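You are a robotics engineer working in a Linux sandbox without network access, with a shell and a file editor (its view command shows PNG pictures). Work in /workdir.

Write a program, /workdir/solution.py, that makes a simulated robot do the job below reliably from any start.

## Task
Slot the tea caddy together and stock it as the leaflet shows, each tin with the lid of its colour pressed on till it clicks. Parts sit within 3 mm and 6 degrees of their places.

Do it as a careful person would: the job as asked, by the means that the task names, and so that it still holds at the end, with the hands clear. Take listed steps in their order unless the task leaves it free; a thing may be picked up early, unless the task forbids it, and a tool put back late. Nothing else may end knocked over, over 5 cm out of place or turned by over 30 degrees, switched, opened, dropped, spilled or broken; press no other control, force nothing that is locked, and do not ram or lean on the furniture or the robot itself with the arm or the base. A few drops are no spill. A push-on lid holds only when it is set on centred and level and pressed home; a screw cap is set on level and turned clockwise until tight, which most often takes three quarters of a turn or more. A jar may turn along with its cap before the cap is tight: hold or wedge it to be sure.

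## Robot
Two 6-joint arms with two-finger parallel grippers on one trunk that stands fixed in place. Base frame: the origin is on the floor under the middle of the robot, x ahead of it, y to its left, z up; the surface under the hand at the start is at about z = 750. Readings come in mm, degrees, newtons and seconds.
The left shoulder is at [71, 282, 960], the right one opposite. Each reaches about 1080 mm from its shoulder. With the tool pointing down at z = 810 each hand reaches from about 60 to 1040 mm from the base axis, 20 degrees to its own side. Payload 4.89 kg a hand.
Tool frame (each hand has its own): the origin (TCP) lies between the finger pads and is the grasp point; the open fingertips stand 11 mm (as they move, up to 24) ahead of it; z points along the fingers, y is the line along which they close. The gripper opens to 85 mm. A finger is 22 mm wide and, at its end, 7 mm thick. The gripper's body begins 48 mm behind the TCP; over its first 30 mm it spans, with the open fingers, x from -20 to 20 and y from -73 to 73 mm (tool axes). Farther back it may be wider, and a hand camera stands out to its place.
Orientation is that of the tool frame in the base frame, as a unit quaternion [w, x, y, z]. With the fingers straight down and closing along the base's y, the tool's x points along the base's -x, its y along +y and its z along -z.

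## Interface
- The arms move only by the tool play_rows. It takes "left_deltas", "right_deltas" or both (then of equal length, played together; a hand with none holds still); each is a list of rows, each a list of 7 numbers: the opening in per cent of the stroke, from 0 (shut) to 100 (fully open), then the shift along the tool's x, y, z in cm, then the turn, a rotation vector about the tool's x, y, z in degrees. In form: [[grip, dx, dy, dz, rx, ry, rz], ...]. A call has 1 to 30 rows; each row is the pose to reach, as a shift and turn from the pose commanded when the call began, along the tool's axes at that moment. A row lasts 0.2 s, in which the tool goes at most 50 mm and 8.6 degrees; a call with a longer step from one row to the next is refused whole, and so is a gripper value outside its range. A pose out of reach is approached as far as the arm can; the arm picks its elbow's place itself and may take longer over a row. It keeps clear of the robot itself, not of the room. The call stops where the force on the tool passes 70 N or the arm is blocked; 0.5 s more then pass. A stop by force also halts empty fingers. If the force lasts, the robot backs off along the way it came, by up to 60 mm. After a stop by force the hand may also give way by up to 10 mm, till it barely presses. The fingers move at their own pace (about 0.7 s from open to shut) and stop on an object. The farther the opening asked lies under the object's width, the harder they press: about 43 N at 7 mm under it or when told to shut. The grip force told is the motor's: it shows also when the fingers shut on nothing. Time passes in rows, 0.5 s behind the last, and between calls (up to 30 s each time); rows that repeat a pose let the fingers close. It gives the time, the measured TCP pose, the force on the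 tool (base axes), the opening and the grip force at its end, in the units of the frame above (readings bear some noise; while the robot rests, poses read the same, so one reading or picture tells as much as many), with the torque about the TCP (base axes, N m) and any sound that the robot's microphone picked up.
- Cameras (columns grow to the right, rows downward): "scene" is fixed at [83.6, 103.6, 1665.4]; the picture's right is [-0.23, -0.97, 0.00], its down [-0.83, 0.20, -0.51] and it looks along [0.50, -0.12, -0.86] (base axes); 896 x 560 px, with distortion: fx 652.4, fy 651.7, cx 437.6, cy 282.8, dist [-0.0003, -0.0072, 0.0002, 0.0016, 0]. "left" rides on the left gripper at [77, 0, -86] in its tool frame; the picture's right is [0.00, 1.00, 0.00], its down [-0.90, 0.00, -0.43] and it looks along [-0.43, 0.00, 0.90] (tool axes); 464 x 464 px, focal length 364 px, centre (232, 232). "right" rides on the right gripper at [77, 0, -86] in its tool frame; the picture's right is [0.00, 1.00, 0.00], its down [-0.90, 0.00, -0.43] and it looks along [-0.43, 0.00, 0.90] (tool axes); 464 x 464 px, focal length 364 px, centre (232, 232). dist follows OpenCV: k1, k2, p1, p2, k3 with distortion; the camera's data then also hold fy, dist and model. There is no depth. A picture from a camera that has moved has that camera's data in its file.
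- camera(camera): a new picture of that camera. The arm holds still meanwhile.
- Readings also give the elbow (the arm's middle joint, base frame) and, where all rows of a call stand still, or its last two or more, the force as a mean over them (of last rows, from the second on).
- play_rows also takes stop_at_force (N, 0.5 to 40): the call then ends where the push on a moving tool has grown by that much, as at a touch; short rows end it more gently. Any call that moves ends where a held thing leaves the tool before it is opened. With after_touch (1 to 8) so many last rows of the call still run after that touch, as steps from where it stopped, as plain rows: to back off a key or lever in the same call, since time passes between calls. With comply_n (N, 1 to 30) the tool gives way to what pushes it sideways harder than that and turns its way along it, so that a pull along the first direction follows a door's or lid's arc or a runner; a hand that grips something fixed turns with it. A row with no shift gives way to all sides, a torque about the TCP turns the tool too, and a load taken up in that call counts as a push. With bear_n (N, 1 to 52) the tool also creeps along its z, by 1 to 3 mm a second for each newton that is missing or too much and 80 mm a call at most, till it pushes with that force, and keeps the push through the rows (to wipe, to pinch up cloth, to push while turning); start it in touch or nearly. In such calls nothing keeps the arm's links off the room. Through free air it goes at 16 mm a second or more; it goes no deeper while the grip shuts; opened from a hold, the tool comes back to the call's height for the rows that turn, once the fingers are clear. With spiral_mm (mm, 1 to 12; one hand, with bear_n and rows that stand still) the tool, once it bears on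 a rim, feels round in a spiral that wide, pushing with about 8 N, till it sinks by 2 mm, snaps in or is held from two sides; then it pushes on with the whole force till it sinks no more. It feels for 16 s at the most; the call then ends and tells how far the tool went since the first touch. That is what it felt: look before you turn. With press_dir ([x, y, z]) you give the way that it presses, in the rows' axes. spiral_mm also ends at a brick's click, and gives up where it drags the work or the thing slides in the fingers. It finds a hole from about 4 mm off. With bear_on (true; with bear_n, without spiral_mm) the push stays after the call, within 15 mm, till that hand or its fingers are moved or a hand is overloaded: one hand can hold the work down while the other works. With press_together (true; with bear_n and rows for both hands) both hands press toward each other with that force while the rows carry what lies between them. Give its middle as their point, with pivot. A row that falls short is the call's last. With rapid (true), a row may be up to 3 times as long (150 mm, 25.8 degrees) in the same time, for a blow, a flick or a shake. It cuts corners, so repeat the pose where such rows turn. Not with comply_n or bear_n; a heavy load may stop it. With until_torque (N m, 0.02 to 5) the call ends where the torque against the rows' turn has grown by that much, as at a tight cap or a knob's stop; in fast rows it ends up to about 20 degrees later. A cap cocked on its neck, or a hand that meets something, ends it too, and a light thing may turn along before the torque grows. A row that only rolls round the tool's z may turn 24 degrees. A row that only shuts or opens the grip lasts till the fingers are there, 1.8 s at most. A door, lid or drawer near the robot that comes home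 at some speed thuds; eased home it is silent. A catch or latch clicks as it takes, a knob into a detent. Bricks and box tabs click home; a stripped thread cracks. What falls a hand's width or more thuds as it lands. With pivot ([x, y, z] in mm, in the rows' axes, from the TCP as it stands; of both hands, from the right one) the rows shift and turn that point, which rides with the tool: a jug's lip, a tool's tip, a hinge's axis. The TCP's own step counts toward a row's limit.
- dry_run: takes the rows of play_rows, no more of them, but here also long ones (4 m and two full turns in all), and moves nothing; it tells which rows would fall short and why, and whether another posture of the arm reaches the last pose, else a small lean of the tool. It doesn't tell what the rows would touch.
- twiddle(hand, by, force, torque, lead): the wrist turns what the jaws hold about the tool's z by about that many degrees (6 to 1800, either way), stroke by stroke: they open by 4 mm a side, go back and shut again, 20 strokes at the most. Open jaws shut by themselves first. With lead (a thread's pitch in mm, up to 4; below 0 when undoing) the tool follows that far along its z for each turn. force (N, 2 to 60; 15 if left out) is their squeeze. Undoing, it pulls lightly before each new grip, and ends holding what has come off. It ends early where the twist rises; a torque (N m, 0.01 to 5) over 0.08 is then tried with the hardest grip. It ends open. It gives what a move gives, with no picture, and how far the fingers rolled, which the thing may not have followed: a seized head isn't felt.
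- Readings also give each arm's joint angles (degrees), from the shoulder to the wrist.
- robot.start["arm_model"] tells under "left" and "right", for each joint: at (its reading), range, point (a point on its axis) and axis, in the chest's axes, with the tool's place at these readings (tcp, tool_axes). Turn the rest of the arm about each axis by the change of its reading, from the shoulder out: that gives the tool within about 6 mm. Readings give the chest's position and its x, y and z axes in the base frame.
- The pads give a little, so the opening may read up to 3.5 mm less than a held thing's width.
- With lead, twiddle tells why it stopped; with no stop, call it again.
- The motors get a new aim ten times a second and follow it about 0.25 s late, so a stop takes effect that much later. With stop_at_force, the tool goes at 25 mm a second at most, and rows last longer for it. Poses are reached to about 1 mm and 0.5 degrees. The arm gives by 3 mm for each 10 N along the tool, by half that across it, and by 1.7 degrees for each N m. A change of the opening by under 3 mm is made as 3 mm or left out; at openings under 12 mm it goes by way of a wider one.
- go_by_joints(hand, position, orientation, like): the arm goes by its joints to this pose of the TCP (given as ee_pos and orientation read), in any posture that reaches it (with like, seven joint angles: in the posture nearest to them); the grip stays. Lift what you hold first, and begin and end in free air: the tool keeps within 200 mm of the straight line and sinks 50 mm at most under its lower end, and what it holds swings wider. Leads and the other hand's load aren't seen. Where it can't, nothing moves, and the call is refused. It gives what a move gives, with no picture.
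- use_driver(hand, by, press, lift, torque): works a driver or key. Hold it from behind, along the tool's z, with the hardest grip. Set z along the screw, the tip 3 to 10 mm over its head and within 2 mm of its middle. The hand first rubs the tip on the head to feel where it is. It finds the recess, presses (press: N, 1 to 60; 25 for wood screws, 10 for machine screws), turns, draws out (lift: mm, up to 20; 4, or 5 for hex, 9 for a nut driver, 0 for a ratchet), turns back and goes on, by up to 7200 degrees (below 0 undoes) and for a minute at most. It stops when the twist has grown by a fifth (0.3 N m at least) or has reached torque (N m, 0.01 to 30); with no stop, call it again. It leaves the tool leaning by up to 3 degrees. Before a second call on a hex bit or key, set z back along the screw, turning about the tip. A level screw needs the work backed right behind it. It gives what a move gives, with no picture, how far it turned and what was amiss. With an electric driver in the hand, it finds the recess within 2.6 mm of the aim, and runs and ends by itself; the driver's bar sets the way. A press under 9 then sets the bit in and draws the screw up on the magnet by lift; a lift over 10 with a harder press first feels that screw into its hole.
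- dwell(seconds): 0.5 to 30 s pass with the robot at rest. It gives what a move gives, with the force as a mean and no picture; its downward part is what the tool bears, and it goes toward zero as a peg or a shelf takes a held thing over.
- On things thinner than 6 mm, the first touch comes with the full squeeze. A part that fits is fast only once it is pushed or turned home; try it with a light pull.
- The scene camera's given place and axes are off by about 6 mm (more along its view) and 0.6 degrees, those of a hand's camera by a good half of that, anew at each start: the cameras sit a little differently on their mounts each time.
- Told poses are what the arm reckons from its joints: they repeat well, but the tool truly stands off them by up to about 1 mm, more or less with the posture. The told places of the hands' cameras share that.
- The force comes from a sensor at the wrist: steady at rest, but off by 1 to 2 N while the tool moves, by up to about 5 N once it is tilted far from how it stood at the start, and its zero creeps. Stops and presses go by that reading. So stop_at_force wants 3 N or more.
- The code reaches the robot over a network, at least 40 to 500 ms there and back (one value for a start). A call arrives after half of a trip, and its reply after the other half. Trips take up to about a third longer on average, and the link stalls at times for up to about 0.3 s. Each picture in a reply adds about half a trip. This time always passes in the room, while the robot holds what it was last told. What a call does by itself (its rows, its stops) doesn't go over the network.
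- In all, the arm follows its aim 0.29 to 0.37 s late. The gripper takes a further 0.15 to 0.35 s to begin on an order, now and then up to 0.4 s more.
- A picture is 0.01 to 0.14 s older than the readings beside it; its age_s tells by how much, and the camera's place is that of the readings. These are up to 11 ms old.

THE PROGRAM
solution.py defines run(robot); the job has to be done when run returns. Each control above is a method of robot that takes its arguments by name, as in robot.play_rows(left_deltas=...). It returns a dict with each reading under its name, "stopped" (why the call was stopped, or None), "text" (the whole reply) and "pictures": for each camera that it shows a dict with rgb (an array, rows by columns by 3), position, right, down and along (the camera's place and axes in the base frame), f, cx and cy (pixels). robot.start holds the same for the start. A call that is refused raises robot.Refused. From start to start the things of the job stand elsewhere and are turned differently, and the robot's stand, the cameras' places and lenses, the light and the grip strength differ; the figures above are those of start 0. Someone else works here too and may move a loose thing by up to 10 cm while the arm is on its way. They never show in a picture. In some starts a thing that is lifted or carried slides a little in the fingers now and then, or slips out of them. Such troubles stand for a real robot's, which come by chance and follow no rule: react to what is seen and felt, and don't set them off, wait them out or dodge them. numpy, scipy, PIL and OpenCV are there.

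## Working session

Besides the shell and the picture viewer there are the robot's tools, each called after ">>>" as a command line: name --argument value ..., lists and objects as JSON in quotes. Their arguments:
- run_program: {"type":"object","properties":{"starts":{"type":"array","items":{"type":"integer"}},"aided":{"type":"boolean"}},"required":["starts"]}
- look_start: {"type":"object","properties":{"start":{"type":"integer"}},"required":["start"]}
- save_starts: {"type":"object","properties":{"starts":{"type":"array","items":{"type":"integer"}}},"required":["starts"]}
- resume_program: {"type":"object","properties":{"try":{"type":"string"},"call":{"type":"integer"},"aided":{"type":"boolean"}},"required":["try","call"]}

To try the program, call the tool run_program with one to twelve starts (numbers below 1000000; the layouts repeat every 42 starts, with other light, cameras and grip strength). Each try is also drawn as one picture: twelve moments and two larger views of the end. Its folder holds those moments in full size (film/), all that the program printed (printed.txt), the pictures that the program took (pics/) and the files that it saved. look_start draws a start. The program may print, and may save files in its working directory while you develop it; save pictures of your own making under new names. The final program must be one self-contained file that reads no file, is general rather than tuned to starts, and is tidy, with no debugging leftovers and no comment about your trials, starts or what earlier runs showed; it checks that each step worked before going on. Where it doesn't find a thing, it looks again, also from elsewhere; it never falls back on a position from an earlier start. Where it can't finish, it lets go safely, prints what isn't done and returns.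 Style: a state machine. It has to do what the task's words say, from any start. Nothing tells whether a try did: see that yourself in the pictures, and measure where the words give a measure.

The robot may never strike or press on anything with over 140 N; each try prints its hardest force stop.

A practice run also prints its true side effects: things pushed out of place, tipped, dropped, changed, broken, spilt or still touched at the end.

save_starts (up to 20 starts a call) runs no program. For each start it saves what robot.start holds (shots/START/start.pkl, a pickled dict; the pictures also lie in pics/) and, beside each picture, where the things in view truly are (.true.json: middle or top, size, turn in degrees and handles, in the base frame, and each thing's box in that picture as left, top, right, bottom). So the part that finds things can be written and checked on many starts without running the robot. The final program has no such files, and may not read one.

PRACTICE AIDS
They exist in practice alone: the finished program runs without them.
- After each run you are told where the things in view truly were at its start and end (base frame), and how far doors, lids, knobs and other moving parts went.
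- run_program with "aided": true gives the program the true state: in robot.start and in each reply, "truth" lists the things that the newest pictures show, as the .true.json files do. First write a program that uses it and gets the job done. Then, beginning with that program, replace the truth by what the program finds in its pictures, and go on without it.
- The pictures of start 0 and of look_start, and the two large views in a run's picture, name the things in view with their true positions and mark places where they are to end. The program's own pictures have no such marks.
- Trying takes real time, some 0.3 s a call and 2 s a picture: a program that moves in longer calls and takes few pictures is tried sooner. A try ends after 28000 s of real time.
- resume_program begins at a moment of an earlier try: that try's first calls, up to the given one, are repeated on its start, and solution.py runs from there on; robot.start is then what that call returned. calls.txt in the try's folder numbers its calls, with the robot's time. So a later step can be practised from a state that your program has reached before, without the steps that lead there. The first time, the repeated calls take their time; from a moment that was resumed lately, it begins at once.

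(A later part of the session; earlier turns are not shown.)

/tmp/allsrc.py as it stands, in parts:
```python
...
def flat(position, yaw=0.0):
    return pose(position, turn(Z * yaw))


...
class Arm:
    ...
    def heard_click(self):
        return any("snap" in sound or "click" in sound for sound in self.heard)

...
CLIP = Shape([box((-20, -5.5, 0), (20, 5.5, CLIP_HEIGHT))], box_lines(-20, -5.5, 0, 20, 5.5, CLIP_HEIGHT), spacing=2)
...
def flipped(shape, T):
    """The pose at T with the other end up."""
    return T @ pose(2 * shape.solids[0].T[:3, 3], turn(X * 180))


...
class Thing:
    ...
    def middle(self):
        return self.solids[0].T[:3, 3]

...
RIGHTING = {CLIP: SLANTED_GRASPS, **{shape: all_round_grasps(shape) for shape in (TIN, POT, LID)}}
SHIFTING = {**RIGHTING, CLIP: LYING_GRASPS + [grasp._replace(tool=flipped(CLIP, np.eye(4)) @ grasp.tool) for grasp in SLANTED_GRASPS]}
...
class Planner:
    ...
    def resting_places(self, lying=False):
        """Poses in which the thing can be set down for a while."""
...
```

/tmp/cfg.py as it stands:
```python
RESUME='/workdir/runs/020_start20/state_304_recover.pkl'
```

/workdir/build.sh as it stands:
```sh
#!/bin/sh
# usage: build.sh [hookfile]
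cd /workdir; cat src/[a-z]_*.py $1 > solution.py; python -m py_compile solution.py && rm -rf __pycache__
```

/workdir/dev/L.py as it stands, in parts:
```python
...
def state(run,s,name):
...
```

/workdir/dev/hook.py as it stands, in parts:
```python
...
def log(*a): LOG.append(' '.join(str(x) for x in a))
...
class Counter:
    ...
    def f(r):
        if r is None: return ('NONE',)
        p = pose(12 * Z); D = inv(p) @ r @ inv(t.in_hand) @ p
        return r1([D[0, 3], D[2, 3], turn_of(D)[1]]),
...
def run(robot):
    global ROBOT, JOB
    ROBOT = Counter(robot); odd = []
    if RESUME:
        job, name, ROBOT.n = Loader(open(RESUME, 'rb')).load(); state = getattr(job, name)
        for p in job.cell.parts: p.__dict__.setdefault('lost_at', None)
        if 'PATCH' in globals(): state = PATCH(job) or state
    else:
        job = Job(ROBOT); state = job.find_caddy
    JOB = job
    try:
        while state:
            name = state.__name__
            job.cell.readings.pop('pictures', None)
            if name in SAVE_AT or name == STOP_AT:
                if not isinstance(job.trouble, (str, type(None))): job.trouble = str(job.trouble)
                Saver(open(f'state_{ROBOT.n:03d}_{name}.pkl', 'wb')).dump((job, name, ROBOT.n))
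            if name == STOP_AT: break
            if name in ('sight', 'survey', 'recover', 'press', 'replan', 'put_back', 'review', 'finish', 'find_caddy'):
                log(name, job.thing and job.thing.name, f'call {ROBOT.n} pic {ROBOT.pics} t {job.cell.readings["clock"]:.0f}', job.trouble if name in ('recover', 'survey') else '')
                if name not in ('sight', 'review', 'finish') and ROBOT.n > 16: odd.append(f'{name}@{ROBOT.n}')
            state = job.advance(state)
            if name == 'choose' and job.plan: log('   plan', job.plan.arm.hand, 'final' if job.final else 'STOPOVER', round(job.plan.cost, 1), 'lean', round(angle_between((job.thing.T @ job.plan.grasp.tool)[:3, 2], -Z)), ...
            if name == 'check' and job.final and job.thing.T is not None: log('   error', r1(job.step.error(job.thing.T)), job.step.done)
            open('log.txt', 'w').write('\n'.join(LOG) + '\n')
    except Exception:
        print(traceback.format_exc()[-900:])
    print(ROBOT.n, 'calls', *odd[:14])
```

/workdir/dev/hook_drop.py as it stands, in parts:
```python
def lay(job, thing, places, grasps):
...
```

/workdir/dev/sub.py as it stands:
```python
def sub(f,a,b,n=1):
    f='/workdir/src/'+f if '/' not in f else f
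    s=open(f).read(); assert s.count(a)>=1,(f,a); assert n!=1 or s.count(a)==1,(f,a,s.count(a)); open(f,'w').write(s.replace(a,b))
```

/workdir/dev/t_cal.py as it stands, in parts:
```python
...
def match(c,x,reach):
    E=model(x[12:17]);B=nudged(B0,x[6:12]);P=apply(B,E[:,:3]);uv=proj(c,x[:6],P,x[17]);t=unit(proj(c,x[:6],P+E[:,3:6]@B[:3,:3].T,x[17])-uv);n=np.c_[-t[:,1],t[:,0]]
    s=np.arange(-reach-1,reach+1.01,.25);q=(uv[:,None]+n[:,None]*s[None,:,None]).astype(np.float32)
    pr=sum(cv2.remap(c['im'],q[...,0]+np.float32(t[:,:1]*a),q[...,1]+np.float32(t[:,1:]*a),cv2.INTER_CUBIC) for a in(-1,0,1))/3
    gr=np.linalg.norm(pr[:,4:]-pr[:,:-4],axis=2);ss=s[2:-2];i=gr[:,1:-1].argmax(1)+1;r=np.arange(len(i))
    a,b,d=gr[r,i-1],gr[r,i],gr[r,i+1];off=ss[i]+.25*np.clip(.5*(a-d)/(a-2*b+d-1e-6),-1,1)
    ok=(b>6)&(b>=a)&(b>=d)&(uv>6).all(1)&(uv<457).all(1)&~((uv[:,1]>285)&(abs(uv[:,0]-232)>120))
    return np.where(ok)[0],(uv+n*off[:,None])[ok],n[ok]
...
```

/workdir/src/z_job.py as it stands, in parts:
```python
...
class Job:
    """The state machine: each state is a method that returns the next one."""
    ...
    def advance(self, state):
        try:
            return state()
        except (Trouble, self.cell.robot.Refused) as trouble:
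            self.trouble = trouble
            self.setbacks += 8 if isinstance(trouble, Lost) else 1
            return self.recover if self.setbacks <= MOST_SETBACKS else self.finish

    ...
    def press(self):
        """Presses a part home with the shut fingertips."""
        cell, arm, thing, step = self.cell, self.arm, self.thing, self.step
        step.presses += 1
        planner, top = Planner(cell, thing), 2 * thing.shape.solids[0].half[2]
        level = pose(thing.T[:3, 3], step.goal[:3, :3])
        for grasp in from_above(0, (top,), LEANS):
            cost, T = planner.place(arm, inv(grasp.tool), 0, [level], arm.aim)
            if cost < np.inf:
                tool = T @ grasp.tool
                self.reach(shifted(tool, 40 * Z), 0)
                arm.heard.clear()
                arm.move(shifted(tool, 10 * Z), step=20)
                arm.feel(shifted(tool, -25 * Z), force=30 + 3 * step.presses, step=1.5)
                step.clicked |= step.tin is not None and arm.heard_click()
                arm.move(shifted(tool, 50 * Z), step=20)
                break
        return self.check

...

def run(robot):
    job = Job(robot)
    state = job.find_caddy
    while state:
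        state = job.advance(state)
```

```bash
cd /workdir; grep -v "fit_level\|^   fit " runs/022_start20/log.txt | cut -c1-160 | head -90; echo "RESUME='/workdir/runs/020_start9/state_477_recover.pkl'" > /tmp/cfg.py; ./build.sh "dev/hook.py /tmp/cfg.py"
```

```text
recover red tin call 304 pic 0 t 722 the red tin slipped out of the fingers
sight red tin call 305 pic 0 t 724 
survey red tin call 307 pic 1 t 726 the red tin is not to be found
   find red tin 3 0.85 ([615.5, 155.7, 20.6], 60)
sight red tin call 314 pic 4 t 740 
   plan left STOPOVER 8.1 lean 16 open 63.0
   fit_held [0.5, 0.2, 2.1]
   feel 6 True -0.2 [0.0, 1.0, 1.4]
sight red tin call 331 pic 8 t 790 
   plan left STOPOVER 6.6 lean 33 open 63.0
   STOP 338 stopped in row 6 (left hand): the held thing left the tool; the commanded pose is now the measured one []
recover red tin call 338 pic 10 t 807 the red tin slipped out of the fingers
   feel 25 False -0.2 [-0.2, 1.2, -0.3]
sight red tin call 340 pic 10 t 812 
   plan left STOPOVER 7.4 lean 35 open 63.0
   fit_held [0.3, -0.5, -1.2]
   feel 6 True 1.4 [-0.6, -0.2, 0.1]
sight red tin call 354 pic 13 t 847 
   plan left final 6.7 lean 0 open 59.0
   fit_held [1.0, 0.7, -0.3]
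   follow base True [0.9, 0.1]
   feel 6 True 0.8 [-0.1, 0.3, 1.1]
   error [1.1, 0.0, 0.0] True
sight yellow tin call 370 pic 17 t 882 
   plan left final 5.8 lean 0 open 59.0
   fit_held [1.1, 0.4, -0.3]
   feel 6 True 1.0 [-0.3, 0.0, 0.9]
   error [1.0, 0.0, 0.0] True
sight green lid call 386 pic 21 t 913 
   busy None
   busy 1.0
   plan left final 11.6 lean 28 open 65.6
   fit_held [-0.3, -0.3, 0.8]
   feel 6 True 0.9 [-0.4, 0.2, 0.7]
   heard 400 snap
   feel 22 True 0.1 [-0.8, 0.2, 1.0]
   error [0.7, 0.0, 0.0] True
sight red lid call 404 pic 25 t 955 
   busy None
   busy 1.3
   plan left final 10.8 lean 15 open 65.6
   fit_held [-0.2, 0.4, -0.5]
   feel 6 True 0.5 [0.0, 0.4, 1.5]
   heard 418 snap
   feel 22 True -2.2 [-0.4, 0.8, -0.8]
   error [1.0, 0.0, 0.0] True
sight yellow lid call 422 pic 29 t 997 
   busy None
   busy 0.8
   plan left final 9.8 lean 24 open 65.6
   fit_held [0.2, 0.7, -0.2]
   feel 6 True 1.0 [-0.6, -0.1, 1.9]
   heard 435 snap
   feel 22 False -4.0 [-2.0, -1.1, 19.6]
   error [1.5, 0.0, 0.0] True
sight white pot call 439 pic 33 t 1032 
   busy 34.2
   busy None
   plan left final 6.8 lean 15 open 61.0
   fit_held [0.6, -0.7, -0.6]
   feel 6 True 1.0 [-0.5, -0.1, -0.2]
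   error [1.2, 0.0, 0.0] True
sight brown pot call 456 pic 37 t 1070 
   busy 30.9
   busy None
   plan left final 5.3 lean 8 open 61.0
   STOP 464 stopped in row 8 (left hand): the held thing left the tool; the commanded pose is now the measured one []
   heard 464 thud
recover brown pot call 464 pic 39 t 1089 the brown pot slipped out of the fingers
survey brown pot call 465 pic 39 t 1091 the brown pot is not to be found
   find brown pot 3 0.72 ([412.3, 143.8, 6.0], 0)
sight brown pot call 472 pic 42 t 1105 
   busy 22.7
   busy None
   plan left final 5.2 lean 2 open 61.0
   fit_held [0.9, -2.0, 1.2]
   feel 6 True 1.7 [0.1, 0.2, 1.0]
   error [0.6, 0.0, 0.0] True
sight blue pot call 488 pic 46 t 1141 
   busy 24.4
   busy None
   plan left final 5.1 lean 0 open 61.0
   fit_held [0.4, -0.3, 0.1]
   feel 6 True 1.1 [0.2, -0.1, 1.2]
   error [0.7, 0.0, 0.0] True
review blue pot call 504 pic 50 t 1176 
finish blue pot call 508 pic 52 t 1184 
```

>>> resume_program --try "020_start9" --call 477

```text
start 9: the program ran to its end; ended at 1331 s after 126 calls; force stops 0; side effects: caddy lid2 on the floor; picture: runs/023_start9/film.png
truly, at the start (base frame, mm): caddy base middle [474.0, 21.0, 760.0], turned -45.0 degrees; short wall middle [643.0, 191.0, 785.0], turned 45.0 degrees; short wall middle [668.0, 167.0, 785.0], turned 45.0 degrees; short wall middle [692.0, 143.0, 785.0], turned 45.0 degrees; short wall middle [716.0, 119.0, 785.0], turned 45.0 degrees; long wall middle [619.0, 215.0, 780.0], turned 45.0 degrees; long wall middle [595.0, 239.0, 780.0], turned 45.0 degrees; tall wall middle [571.0, 263.0, 810.0], turned 45.0 degrees; green tea tin middle [725.0, -138.0, 793.0], turned -45.0 degrees; red tea tin middle [821.0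, -285.0, 787.0], turned -62.0 degrees; yellow tea tin middle [952.0, -56.0, 787.0], turned -112.0 degrees; white pot middle [786.0, -202.0, 800.0], turned 57.0 degrees; white name clip middle [499.0, -168.0, 755.0], turned 56.0 degrees; brown pot middle [899.0, 82.0, 794.0], turned 26.0 degrees; brown name clip middle [436.0, -132.0, 760.0], turned -65.0 degrees; blue pot middle [761.0, -44.0, 800.0], turned -16.0 degrees
truly, at the end (base frame, mm): caddy base middle [474.0, 21.0, 760.0], turned -45.0 degrees; short wall middle [546.0, -51.0, 787.0], turned 45.0 degrees; short wall middle [498.0, -3.0, 787.0], turned 46.0 degrees; short wall middle [449.0, 45.0, 787.0], turned 46.0 degrees; short wall middle [401.0, 92.0, 787.0], turned 46.0 degrees; long wall middle [426.0, -27.0, 792.0], turned 135.0 degrees; long wall middle [473.0, 21.0, 792.0], turned -45.0 degrees; tall wall middle [521.0, 69.0, 822.0], turned -45.0 degrees; green tea tin middle [451.0, 94.0, 807.0], turned -14.0 degrees; red tea tin middle [500.0, 45.0, 807.0], turned 58.0 degrees; yellow tea tin middle [542.0, -6.0, 807.0], turned -4.0 degrees; white pot middle [402.0, 45.0, 814.0], turned -1.0 degrees; white name clip middle [801.0, 14.0, 755.0], turned 60.0 degrees; brown pot middle [450.0, 3.0, 814.0], turned 70.0 degrees; brown name clip middle [427.0, -29.0, 807.0], turned 135.0 degrees; blue pot middle [499.0, -51.0, 814.0], turned 1.0 degrees
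Not done: white name clip (the white name clip is not to be found).
603 calls recover@477 recover@479 replan@481 survey@516
```

```bash
cd /workdir; cut -c1-200 runs/023_start9/log.txt | head -70; grep -n -i "floor\|side" runs/020_start9/printed.txt; grep -v "fit_level\|^   fit " runs/020_start9/log.txt | sed -n '/sight white name clip/,/sight white pot/p' | cut -c1-170
```

```text
recover blue pot call 477 pic 0 t 998 the blue pot slipped out of the fingers
recover blue pot call 479 pic 0 t 995 the left arm fell short of its goal
   feel 25 False 98.1 [0.0, -0.1, -1.3]
replan blue pot call 481 pic 0 t 998 
   fit_held [-2.9, -1.2, -1.3]
   feel 6 True 3.7 [-0.3, 0.3, 0.8]
   fit_level 1 0.95 [2.5, 0.0]
   fit blue pot 1 0.94 [1.9, 0.1]
   fit_level 2 0.95 [2.4, 0.0]
   fit blue pot 2 0.94 [1.8, 0.1]
   error [2.4, 0.0, 0.0] False
sight blue pot call 492 pic 3 t 1016 
   fit blue pot 1 0.97 [0.2, 0.1]
   busy 17.8
   busy None
   plan left final 5.8 lean 0 open 61.0
   fit_level 1 0.98 [0.4, 0.0]
   fit blue pot 2 0.94 [0.1, 0.0]
   fit_held [0.0, -1.5, -0.3]
   feel 6 True 1.3 [0.3, 0.0, 0.7]
   fit_level 1 0.87 [0.6, 0.0]
   fit blue pot 1 0.92 [1.0, 0.1]
   error [0.6, 0.0, 0.0] True
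review blue pot call 508 pic 7 t 1042 
   fit_level 2 0.01 [11.4, 0.0]
   fit white name clip 2 0.04 [6.2, 1.1]
   fit_level 1 0.0 [0.9, 0.1]
   fit white name clip 1 0.0 [0.9, 1.8]
   fit_level 2 0.0 [3.7, 0.0]
   fit white name clip 2 0.0 [3.3, 1.2]
survey white name clip call 516 pic 11 t 1054 the white name clip is not to be found
   find white name clip 3 0.96 ([339.6, 33.4, 5.4], 87)
sight white name clip call 522 pic 14 t 1064 
   fit white name clip 1 1.0 [1.0, 1.7]
   fit white name clip 2 0.8 [0.7, 1.8]
   slot 0.021
   slot 0.22
   plan left STOPOVER 7.5 lean 0 open 51.0
   fit_level 1 1.0 [0.6, 0.2]
   fit white name clip 3 0.85 [0.5, 0.9]
   fit_held [-0.6, 0.1, 1.7]
   feel 6 True 0.2 [0.6, 0.5, 0.9]
sight white name clip call 538 pic 18 t 1105 
   fit white name clip 1 0.96 [0.6, 0.1]
   fit white name clip 2 0.9 [0.5, 0.2]
   slot None
   slot 0.033
   plan left STOPOVER 7.1 lean 0 open 32.0
   fit_level 1 0.99 [0.2, 0.0]
   fit white name clip 3 0.93 [0.1, 0.2]
   fit_held [0.0, 0.1, -1.4]
   feel 6 True -0.1 [0.9, -0.5, 0.7]
sight white name clip call 554 pic 22 t 1156 
   fit white name clip 1 1.0 [1.5, 1.7]
   fit white name clip 2 0.88 [1.6, 1.7]
   slot None
   slot 0.044
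   plan left STOPOVER 7.0 lean 0 open 32.0
   fit_level 1 0.95 [0.1, 0.1]
   fit white name clip 3 0.92 [0.1, 0.1]
   fit_held [0.3, 0.3, -1.3]
   feel 6 True 0.2 [0.6, -0.1, 1.2]
sight white name clip call 570 pic 26 t 1214 
   fit white name clip 1 0.98 [0.9, 2.7]
   fit white name clip 2 0.81 [1.0, 2.7]
   slot None
   slot 0.045
   plan left STOPOVER 7.1 lean 0 open 32.0
   fit_level 1 0.99 [0.2, 0.1]
   fit white name clip 3 0.87 [0.1, 0.1]
sight white name clip call 201 pic 58 t 408 
   slot 0 0.023
   slot 21.0 0.216
   plan left STOPOVER 8.5 lean 1 open 51.0
   fit_held [0.2, 0.1, 0.1]
   feel 6 True -0.6 [0.3, 0.2, 1.7]
sight white name clip call 217 pic 62 t 451 
   slot 0 0.255
   slot 21.0 0.034
   plan left STOPOVER 7.7 lean 47 open 51.0
   fit_held [1.9, -1.8, 3.6]
   feel 6 True 1.1 [1.8, -0.6, 1.3]
sight white name clip call 234 pic 66 t 487 
   slot 0 None
   slot 21.0 0.009
   plan left final 5.6 lean 0 open 22.0
   fit_held [1.4, -0.9, -1.2]
   follow base True [1.0, 0.1]
   feel 6 True 1.1 [0.1, -0.1, 1.7]
   feel 25 True 0.0 [0.4, -0.1, 1.6]
   error [1.8, 0.0, 0.0] True
sight brown name clip call 252 pic 70 t 528 
   slot 0 None
   slot 21.0 0.012
   plan left final 6.4 lean 0 open 22.0
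   fit_held [0.1, -0.4, -0.7]
   feel 6 True 0.6 [0.2, -0.2, 1.2]
   feel 25 True 0.5 [-0.1, 0.5, 3.0]
   error [1.0, -0.0, 0.1] True
sight blue name clip call 269 pic 74 t 568 
   slot 0 None
   slot 21.0 0.006
   plan left final 6.4 lean 0 open 22.0
   fit_held [0.9, -0.7, -1.9]
   feel 6 True 1.3 [0.6, -0.2, 1.2]
   feel 25 True 0.5 [-0.5, 0.2, 2.7]
   error [1.9, 0.0, 0.1] True
sight green tin call 286 pic 78 t 608 
   plan left final 5.7 lean 0 open 63.0
   fit_held [0.3, 0.4, 0.0]
   feel 6 True 0.4 [0.4, -0.3, 1.0]
   error [0.2, 0.0, 0.0] True
sight red tin call 302 pic 82 t 640 
   plan right final 14.5 lean 28 open 63.0
   fit_held [0.1, 0.8, 0.7]
   feel 6 True -0.2 [0.8, 0.1, -0.1]
   error [2.1, -0.0, 0.0] True
sight yellow tin call 325 pic 87 t 692 
   plan left final 11.6 lean 38 open 63.0
   fit_held [-0.7, -0.2, -0.0]
   feel 6 True 0.0 [1.7, -0.1, 2.5]
   error [1.0, 0.0, 0.0] True
sight green lid call 346 pic 91 t 737 
   plan right final 10.4 lean 8 open 65.6
   fit_held [2.1, 0.8, -1.0]
   follow base True [0.9, 0.0]
   feel 6 True 0.9 [-0.7, -0.2, 1.5]
   heard 362 snap
   feel 22 False -2.5 [-1.3, -1.1, 18.4]
   error [0.6, 0.0, 0.0] True
sight red lid call 366 pic 95 t 778 
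   plan left final 10.4 lean 15 open 65.6
   fit_held [0.1, -0.2, 0.2]
   feel 6 True 0.4 [1.0, -0.6, 2.4]
   heard 381 snap
   feel 22 False -4.5 [-0.2, -0.1, 16.9]
   error [2.8, -0.0, 0.0] False
sight red lid call 387 pic 100 t 823 
   plan left final 11.9 lean 15 open 65.6
   fit_held [0.2, 0.3, 0.6]
   feel 6 True -0.1 [0.9, -0.4, 1.1]
   feel 22 True -0.3 [0.9, 0.7, 2.2]
   error [0.9, 0.0, 0.0] True
sight yellow lid call 404 pic 104 t 854 
   plan left final 10.6 lean 15 open 65.6
   STOP 411 stopped in row 6 (left hand): the held thing left the tool; the commanded pose is now the measured one []
recover yellow lid call 411 pic 106 t 870 the yellow lid slipped out of the fingers
   feel 25 False 0.3 [0.9, -0.1, 0.9]
sight yellow lid call 413 pic 106 t 874 
survey yellow lid call 415 pic 107 t 876 the yellow lid is not to be found
   find yellow lid 3 0.92 ([492.3, 110.5, 6.0], 0)
sight yellow lid call 421 pic 110 t 886 
   plan left final 10.7 lean 15 open 65.6
   fit_held [0.3, -0.0, -0.8]
   feel 6 True 0.6 [0.6, -0.2, 1.2]
   heard 434 snap
   feel 22 True -0.8 [0.5, 0.0, 1.8]
   error [1.5, -0.0, 0.0] True
sight white pot call 438 pic 114 t 918 
```

View /workdir/runs/023_start9/film.png

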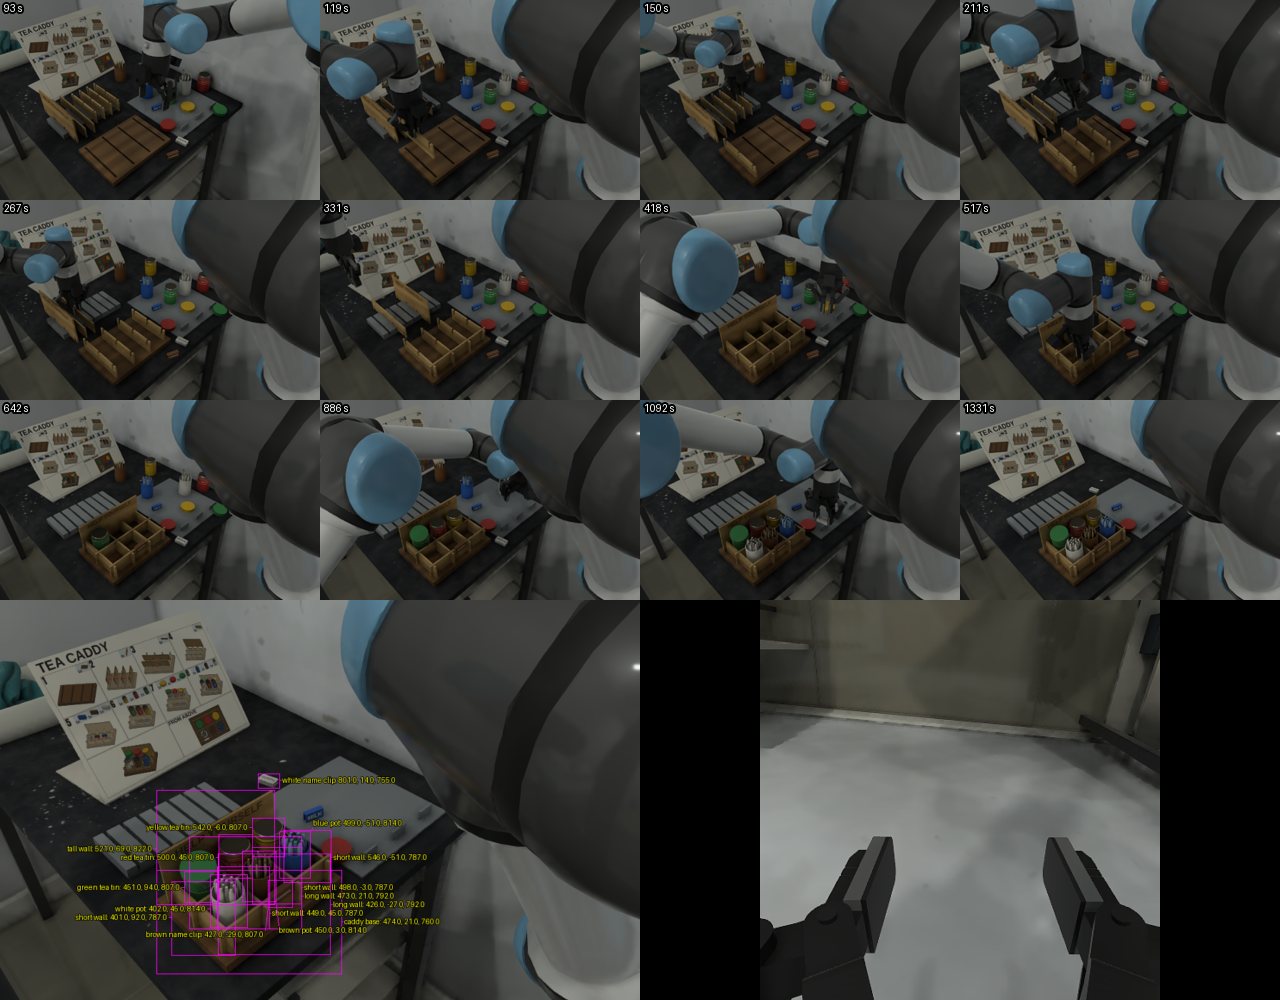

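```bash
cd /workdir/dev; python - <<'E'
from sub import sub
J='z_job.py'
sub(J,'''        except (Trouble, self.cell.robot.Refused) as trouble:
            self.trouble = trouble
''','''        except (Trouble, ValueError, self.cell.robot.Refused) as trouble:
            self.trouble = trouble
''')
sub(J,'''        """Presses a part home with the shut fingertips."""''','''        """Presses a part home with the shut fingertips. A lid that stays silent under a second press has clicked before."""''')
sub(J,'''                step.clicked |= step.tin is not None and arm.heard_click()
''','''                step.clicked |= step.tin is not None and (arm.heard_click() or step.presses > 1)
''')
sub('/workdir/dev/hook.py',"            state = job.advance(state)\n","            if 'BEFORE' in globals(): state = BEFORE(job, name) or state\n            state = job.advance(state)\n")
sub('/workdir/dev/hook.py',"def run(robot):","""def _guard(f):
    def g(self, state):
        def h():
            try: return state()
            except ValueError: log(traceback.format_exc()[-700:]); print('VALUEERROR'); raise
        return f(self, h)
    return g
Job.advance = _guard(Job.advance)
def run(robot):""")
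s=open('hook_drop.py').read()
s=s[:s.index('def run')]+'''LAID = {}
def BEFORE(job, name):
    by = {p.name: p for p in job.cell.parts}
    if name == 'sight' and job.thing.shape is CLIP and not LAID:
        LAID[None] = 1
        for n, how in DROPS:
            t = by[n]; LAID[t] = 1
            lay(job, t, lambda pl: pl.resting_places(lying=True), SHIFTING[t.shape])
            if how == 'flip': lay(job, t, lambda pl: [flipped(t.shape, T) for T in pl.resting_places()], SHIFTING[t.shape] + RIGHTING[t.shape])
        return job.next_step
    if name == 'sight' and LAID.pop(job.thing, 0):
        job.thing.T = flat((*job.thing.middle[:2] + (20, -15), 752)); job.thing.seen = False
'''
open('hook_drop.py','w').write(s)
E
cd ..; cat > /tmp/cfg.py <<'E'
DROPS=[('white pot','lie'),('brown pot','lie'),('green tin','lie'),('yellow tin','flip'),('red lid','flip'),('yellow lid','lie'),('blue name clip','flip')]
E
./build.sh "dev/hook.py dev/hook_drop.py /tmp/cfg.py"
```

```text
(no output)
```

>>> run_program --starts '[2,3]'

```text
start 2: the program ran to its end; ended at 1598 s after 692 calls; force stops 0; side effects: none; picture: runs/024_start2/film.png
truly, at the start (base frame, mm): caddy base middle [448.0, 216.0, 760.0], turned -45.0 degrees; short wall middle [608.0, 368.0, 785.0], turned 45.0 degrees; short wall middle [632.0, 344.0, 785.0], turned 45.0 degrees; short wall middle [656.0, 320.0, 785.0], turned 45.0 degrees; short wall middle [680.0, 296.0, 785.0], turned 45.0 degrees; long wall middle [584.0, 392.0, 780.0], turned 45.0 degrees; long wall middle [560.0, 416.0, 780.0], turned 45.0 degrees; tall wall middle [536.0, 440.0, 810.0], turned 45.0 degrees; green tea tin middle [689.0, 39.0, 793.0], turned -45.0 degrees; red tea tin middle [797.0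, 25.0, 793.0], turned 161.0 degrees; yellow tea tin middle [900.0, 226.0, 787.0], turned 110.0 degrees; white pot middle [707.0, -191.0, 794.0], turned 109.0 degrees; white name clip middle [556.0, -35.0, 766.0], turned 158.0 degrees; brown pot middle [721.0, 128.0, 800.0], turned 120.0 degrees; brown name clip middle [572.0, -116.0, 760.0], turned 140.0 degrees; blue pot middle [694.0, -64.0, 800.0], turned 48.0 degrees
truly, at the end (base frame, mm): caddy base middle [448.0, 216.0, 760.0], turned -46.0 degrees; short wall middle [520.0, 143.0, 787.0], turned 44.0 degrees; short wall middle [472.0, 192.0, 787.0], turned 44.0 degrees; short wall middle [425.0, 240.0, 787.0], turned 44.0 degrees; short wall middle [378.0, 289.0, 787.0], turned 44.0 degrees; long wall middle [400.0, 168.0, 792.0], turned 134.0 degrees; long wall middle [449.0, 215.0, 792.0], turned 134.0 degrees; tall wall middle [498.0, 263.0, 822.0], turned 134.0 degrees; red tea tin middle [475.0, 241.0, 807.0], turned 167.0 degrees; yellow tea tin middle [521.0, 191.0, 807.0], turned -177.0 degrees; white pot middle [377.0, 239.0, 814.0], turned -122.0 degrees; white name clip middle [354.0, 216.0, 807.0], turned 134.0 degrees; brown pot middle [424.0, 193.0, 814.0], turned -90.0 degrees; brown name clip middle [401.0, 168.0, 807.0], turned 134.0 degrees; blue pot middle [472.0, 143.0, 814.0], turned 62.0 degrees; blue name clip middle [448.0, 119.0, 807.0], turned -46.0 degrees
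The caddy is put together and stocked.
692 calls survey@18 recover@330 survey@334 survey@378 survey@407 survey@474 replan@494 survey@543 survey@590 survey@619 survey@646

start 3: the program ran to its end; ended at 1661 s after 745 calls; force stops 0; side effects: none; picture: runs/024_start3/film.png
truly, at the start (base frame, mm): caddy base middle [480.0, 70.0, 760.0], turned -37.0 degrees; short wall middle [679.0, 226.0, 785.0], turned 45.0 degrees; short wall middle [703.0, 202.0, 785.0], turned 45.0 degrees; short wall middle [727.0, 178.0, 785.0], turned 45.0 degrees; short wall middle [751.0, 154.0, 785.0], turned 45.0 degrees; long wall middle [655.0, 250.0, 780.0], turned 45.0 degrees; long wall middle [631.0, 274.0, 780.0], turned 45.0 degrees; tall wall middle [607.0, 298.0, 810.0], turned 45.0 degrees; green tea tin middle [752.0, -93.0, 793.0], turned -47.0 degrees; red tea tin middle [803.0, -292.0, 787.0], turned 27.0 degrees; yellow tea tin middle [912.0, -192.0, 787.0], turned -140.0 degrees; white pot middle [617.0, -72.0, 800.0], turned -133.0 degrees; white name clip middle [638.0, -250.0, 758.0], turned -10.0 degrees; brown pot middle [816.0, 92.0, 794.0], turned -70.0 degrees; brown name clip middle [715.0, -26.0, 766.0], turned -33.0 degrees; blue pot middle [776.0, -17.0, 800.0], turned 44.0 degrees
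truly, at the end (base frame, mm): caddy base middle [481.0, 70.0, 760.0], turned -38.0 degrees; short wall middle [561.0, 7.0, 787.0], turned 52.0 degrees; short wall middle [508.0, 49.0, 787.0], turned 52.0 degrees; short wall middle [454.0, 91.0, 787.0], turned 52.0 degrees; short wall middle [400.0, 133.0, 787.0], turned 52.0 degrees; long wall middle [439.0, 16.0, 792.0], turned 142.0 degrees; long wall middle [481.0, 70.0, 792.0], turned -38.0 degrees; tall wall middle [522.0, 124.0, 822.0], turned -38.0 degrees; green tea tin middle [450.0, 139.0, 807.0], turned -34.0 degrees; red tea tin middle [502.0, 98.0, 807.0], turned 19.0 degrees; yellow tea tin middle [555.0, 54.0, 807.0], turned -40.0 degrees; white pot middle [407.0, 85.0, 814.0], turned 91.0 degrees; white name clip middle [386.0, 57.0, 807.0], turned -38.0 degrees; brown pot middle [460.0, 42.0, 814.0], turned 55.0 degrees; brown name clip middle [440.0, 15.0, 807.0], turned 142.0 degrees; blue pot middle [514.0, 1.0, 814.0], turned 61.0 degrees
The caddy is put together and stocked.
745 calls survey@18 replan@346 survey@438 survey@492 survey@506 survey@549 survey@610 survey@639 survey@670 survey@698
```

```bash
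cd /workdir; for s in 2 3; do echo == $s; sed -n '/^lay/,$p' runs/024_start$s/log.txt | grep -v "fit_level\|^   fit \|busy\|slot\|feel\|heard\|follow\|fit_held" | cut -c1-110 | sed 's/ call [0-9]* pic [0-9]* t / /' | tr '\n' '|' | sed 's/|sight/\nsight/g; s/|lay/\nlay/g; s/   */ /g'; echo; done
```

```text
== 2
lay white pot True 197| plan left 5.3 45 0.8| end check None False [837.1, 137.0, 774.3] 90 pic 62
lay brown pot True 217| plan left 5.3 45 1.1| end check None True [710.6, 137.3, 780.3] 90 pic 66
lay green tin True 235| plan left 7.7 45 2.1| end check None True [825.1, 315.2, 775.3] 90 pic 70
lay yellow tin True 251| plan left 5.4 45 1.0| end check None True [952.1, 104.9, 775.3] 90 pic 74
lay yellow tin True 269| no plan
lay red lid True 271| plan left 6.3 45 1.0| end check None True [634.8, -0.9, 782.6] 90 pic 79
lay red lid True 287| plan left 8.5 135 3.2| end check None True [635.7, -0.8, 762.3] 180 pic 83
lay yellow lid True 303| plan left 6.0 45 1.4| end check None True [595.4, 551.7, 778.5] 94 pic 87
lay blue name clip True 321| no plan
lay blue name clip True 323| no plan
sight white name clip 742 | plan left final 6.2 lean 0 open 22.0|recover white name clip 760 the fingers missed the white name clip
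sight white name clip 765 |survey white name clip 769 the white name clip is not to be found| find white name clip 3 0.74 ([432.7, 108.4, 6.0], 0)
sight white name clip 781 | plan left final 5.4 lean 0 open 22.0| error [1.5, 0.0, 0.0] True
sight brown name clip 819 | plan left final 5.7 lean 0 open 22.0| error [0.6, 0.0, 0.2] True
sight blue name clip 860 |survey blue name clip 864 the blue name clip is not to be found| find blue name clip 3 0.81 ([656.8, 274.3, 0.0], 0)
sight blue name clip 874 | plan left final 20.4 lean 15 open 22.0| error [0.8, 0.0, 0.2] True
sight green tin 932 |survey green tin 937 the green tin is not to be found| find green tin 3 0.91 ([422.4, 500.0, 26.0], 90)
sight green tin 949 | plan left final 14.0 lean 53 open 63.0| error [3.1, 2.4, 0.7] False
sight green tin 1000 | plan left final 4.5 lean 0 open 63.0| error [0.3, 0.0, 0.0] True
sight red tin 1031 | plan left final 5.6 lean 0 open 59.0| error [0.2, 0.0, 0.0] True
sight yellow tin 1068 |survey yellow tin 1075 the yellow tin is not to be found| find yellow tin 3 0.84 ([638.3, 480.6, 26.0], 90)
sight yellow tin 1105 | plan left final 19.2 lean 42 open 63.0|replan yellow tin 1144 | error [5.7, 0.0, 0.0] False
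sight yellow tin 1164 | plan left final 6.4 lean 0 open 59.0| error [0.9, 0.0, 0.0] True
sight green lid 1195 | plan left final 8.1 lean 9 open 65.6| error [0.4, 0.0, 0.0] True
sight red lid 1235 |survey red lid 1242 the red lid is not to be found| find red lid 3 0.94 ([480.5, 150.6, 6.0], 0)
sight red lid 1254 | plan left STOPOVER 5.6 lean 45 open 65.6
sight red lid 1289 | plan left final 15.5 lean 45 open 65.6| STOP 580 None []| error [1.9, 0.0, 0.0] True
sight yellow lid 1361 |survey yellow lid 1368 the yellow lid is not to be found| find yellow lid 3 0.94 ([65.3, 509.5, 28.4], 95)
sight yellow lid 1380 | plan left final 11.6 lean 66 open 65.6| error [0.3, 0.0, 0.0] True
sight white pot 1429 |survey white pot 1433 the white pot is not to be found| find white pot 3 0.93 ([561.8, 391.6, 25.0], 90)
sight white pot 1443 | plan left final 13.2 lean 42 open 61.0| error [1.5, 0.0, 0.0] True
sight brown pot 1494 |survey brown pot 1498 the brown pot is not to be found| find brown pot 3 0.81 ([445.3, 266.9, 31.0], 90)
sight brown pot 1508 | plan left final 11.3 lean 52 open 61.0| error [0.6, 0.0, 0.0] True
sight blue pot 1552 | plan left final 5.2 lean 0 open 61.0| error [1.1, 0.0, 0.0] True|review blue pot 1583 |finish blue pot 1593 |
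== 3
lay white pot True 210| plan left 5.0 45 0.6| end check None True [652.7, -65.5, 779.8] 90 pic 64
lay brown pot True 226| plan left 5.5 45 1.2| end check None True [850.3, 84.8, 773.8] 90 pic 68
lay green tin True 244| plan left 5.8 45 0.9| end check None True [817.0, -126.3, 780.8] 90 pic 72
lay yellow tin True 262| plan right 15.8 45 1.3| end check None True [963.6, -77.4, 774.8] 90 pic 77
lay yellow tin True 292| no plan
lay red lid True 294| plan left 5.7 45 0.8| end check None True [613.7, 143.9, 776.2] 90 pic 82
lay red lid True 311| no plan
lay yellow lid True 313| plan left 7.4 35 0.7| end check None True [661.6, 407.1, 777.7] 96 pic 87
lay blue name clip True 330| no plan
lay blue name clip True 332| no plan
sight white name clip 710 | plan left STOPOVER 8.0 lean 27 open 51.0|replan white name clip 767 
sight white name clip 777 | plan right STOPOVER 22.6 lean 46 open 51.0
sight white name clip 830 | plan left final 5.8 lean 0 open 22.0| error [0.9, 0.0, 0.1] True
sight brown name clip 877 | plan left STOPOVER 13.3 lean 0 open 48.76522425435433
sight brown name clip 913 | plan left final 6.5 lean 0 open 22.0| error [1.8, 0.0, 0.1] True
sight blue name clip 960 |survey blue name clip 966 the blue name clip is not to be found| find blue name clip 3 0.77 ([663.9, 193.3, 0.0], 0)
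sight blue name clip 983 
sight red tin 995 | plan left STOPOVER 12.1 lean 38 open 63.0
sight blue name clip 1029 | plan right final 15.3 lean 28 open 22.0| error [0.0, 0.0, 0.1] True
sight green tin 1076 |survey green tin 1089 the green tin is not to be found| find green tin 3 0.81 ([555.9, 269.5, 32.0], 90)
sight green tin 1116 | amiss blue pot|survey green tin 1134 the blue pot is not to be found| find blue pot 3 0.86 ([395.0, 300.8, 6.0], 0)
sight green tin 1150 | plan left final 12.8 lean 52 open 63.0| error [1.0, 0.0, 0.0] True
sight red tin 1200 | plan left final 6.1 lean 0 open 59.0| error [0.7, 0.0, 0.0] True
sight yellow tin 1227 |survey yellow tin 1231 the yellow tin is not to be found| find yellow tin 3 0.88 ([646.7, 384.9, 26.0], 90)
sight yellow tin 1255 | plan right final 18.1 lean 42 open 63.0| error [1.7, 0.0, 0.0] True
sight green lid 1323 | plan left final 7.8 lean 15 open 65.6| STOP 600 None []| error [1.4, 0.0, 0.0] True
sight red lid 1383 |survey red lid 1386 the red lid is not to be found| find red lid 3 0.93 ([210.5, 278.5, 27.5], 90)
sight red lid 1396 | plan left final 13.0 lean 52 open 65.6| error [0.5, 0.0, 0.0] True
sight yellow lid 1441 |survey yellow lid 1445 the yellow lid is not to be found| find yellow lid 3 0.93 ([65.3, 511.2, 28.4], 96)
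sight yellow lid 1454 | plan left final 11.3 lean 67 open 65.6| error [1.6, 0.0, 0.0] True
sight white pot 1499 |survey white pot 1504 the white pot is not to be found| find white pot 3 0.87 ([396.9, 199.2, 31.0], 90)
sight white pot 1513 | plan left final 12.9 lean 52 open 61.0| error [1.5, 0.0, 0.0] True
sight brown pot 1560 |survey brown pot 1564 the brown pot is not to be found| find brown pot 3 0.84 ([387.2, 420.1, 25.0], 90)
sight brown pot 1578 | plan left final 11.6 lean 52 open 61.0| error [1.1, 0.0, 0.0] True
sight blue pot 1622 | plan left final 5.2 lean 0 open 61.0| error [0.7, 0.0, 0.0] True|review blue pot 1650 |finish blue pot 1656 |
```

View /workdir/runs/024_start2/film.png

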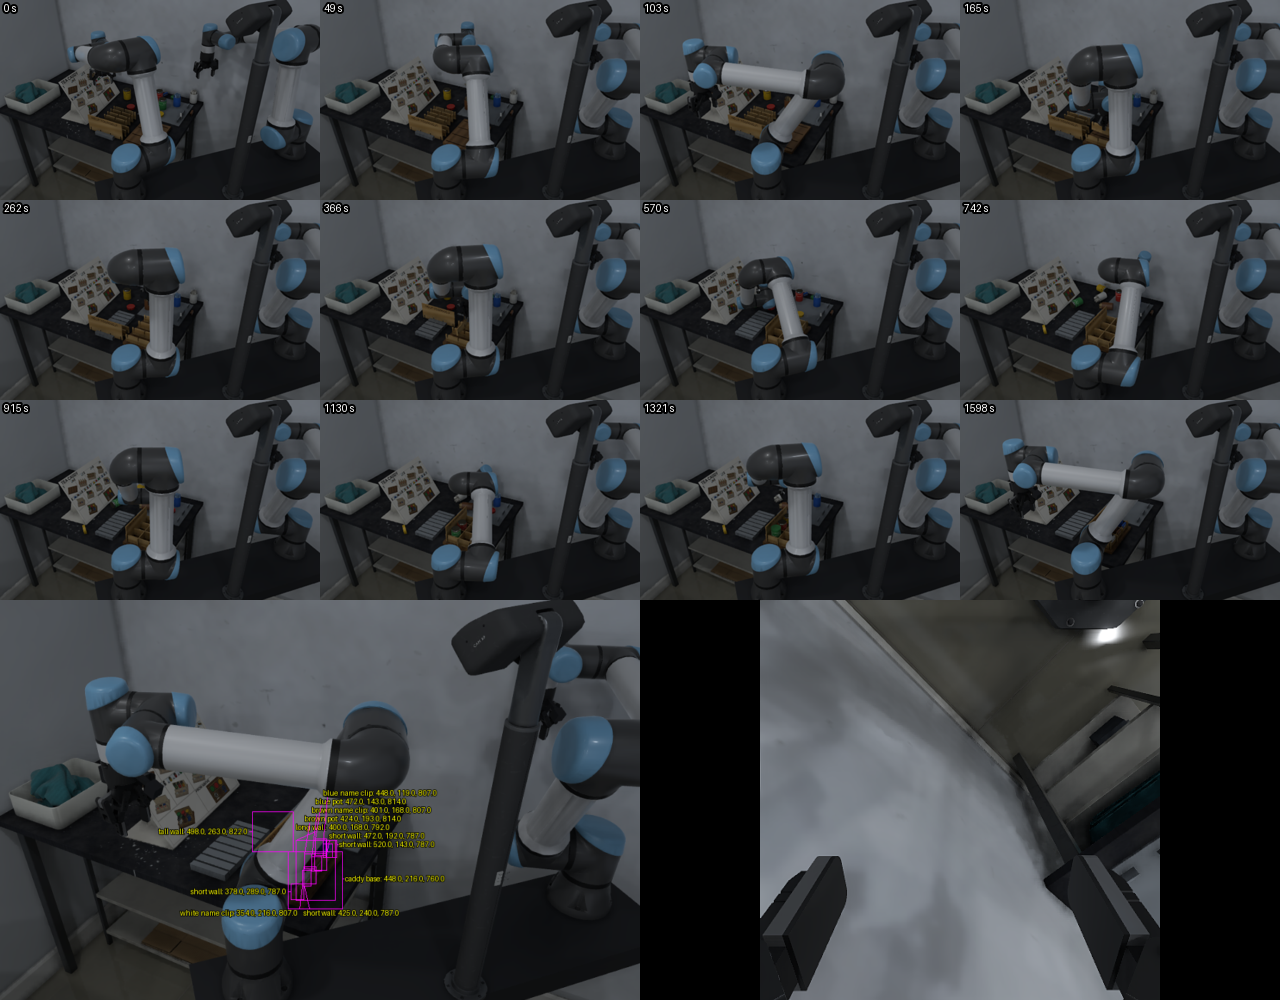

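```bash
cd /workdir; cp -r src dev/src_v5
cat > dev/sum.py <<'E'
import sys,glob,re
run=int(sys.argv[1])
for d in sorted(glob.glob(f'/workdir/runs/{run:03d}_start*')):
    if len(sys.argv)>2 and d.split('start')[1] not in sys.argv[2:]: continue
    out=[];cur='';worst=0;so=0;low=1
    for l in open(d+'/log.txt').read().split('\n'):
        if l.startswith('sight'): cur=l[6:l.index(' call')]
        m=re.match(r'   error \[([-\d.]+), ([-\d.]+), ([-\d.]+)\] (\w+)',l)
        if m and m[4]=='True': worst=max(worst,float(m[1]))
        if m and m[4]=='False': out.append(f'{cur} off {m[1]},{m[2]},{m[3]}')
        so+='STOPOVER' in l
        m=re.match(r'(recover|survey|press|replan|put_back) (.*) call (\d+) pic \d+ t \d+ ?(.*)',l)
        if m and int(m[3])>25: out.append(f"{m[1]}@{m[3]} {m[4] or m[2]}".replace('the ','').replace(' out of fingers','').replace(' is not to be found','?'))
        if 'STOP ' in l and 'left the tool' not in l: out.append(cur+(' grope' if 'None [' in l else l[7:90]))
        if l.startswith('   relocate') or 'thud' in l or l.startswith('   amiss'): out.append(l.strip())
        m=re.match(r'   find (.*) (\d+) ([\d.]+) (.*)',l)
        if m and cur: out.append(f'[{m[3]} {m[4][-4:-1]}]')
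    print(d.split('/')[-1],f'worst {worst} stopovers {so}:','; '.join(out)[:1500])
E
./build.sh dev/hook.py; sed -i 's/ROBOT.n > 16/ROBOT.n > 25/' dev/hook.py; ./build.sh dev/hook.py
```

```text
(no output)
```

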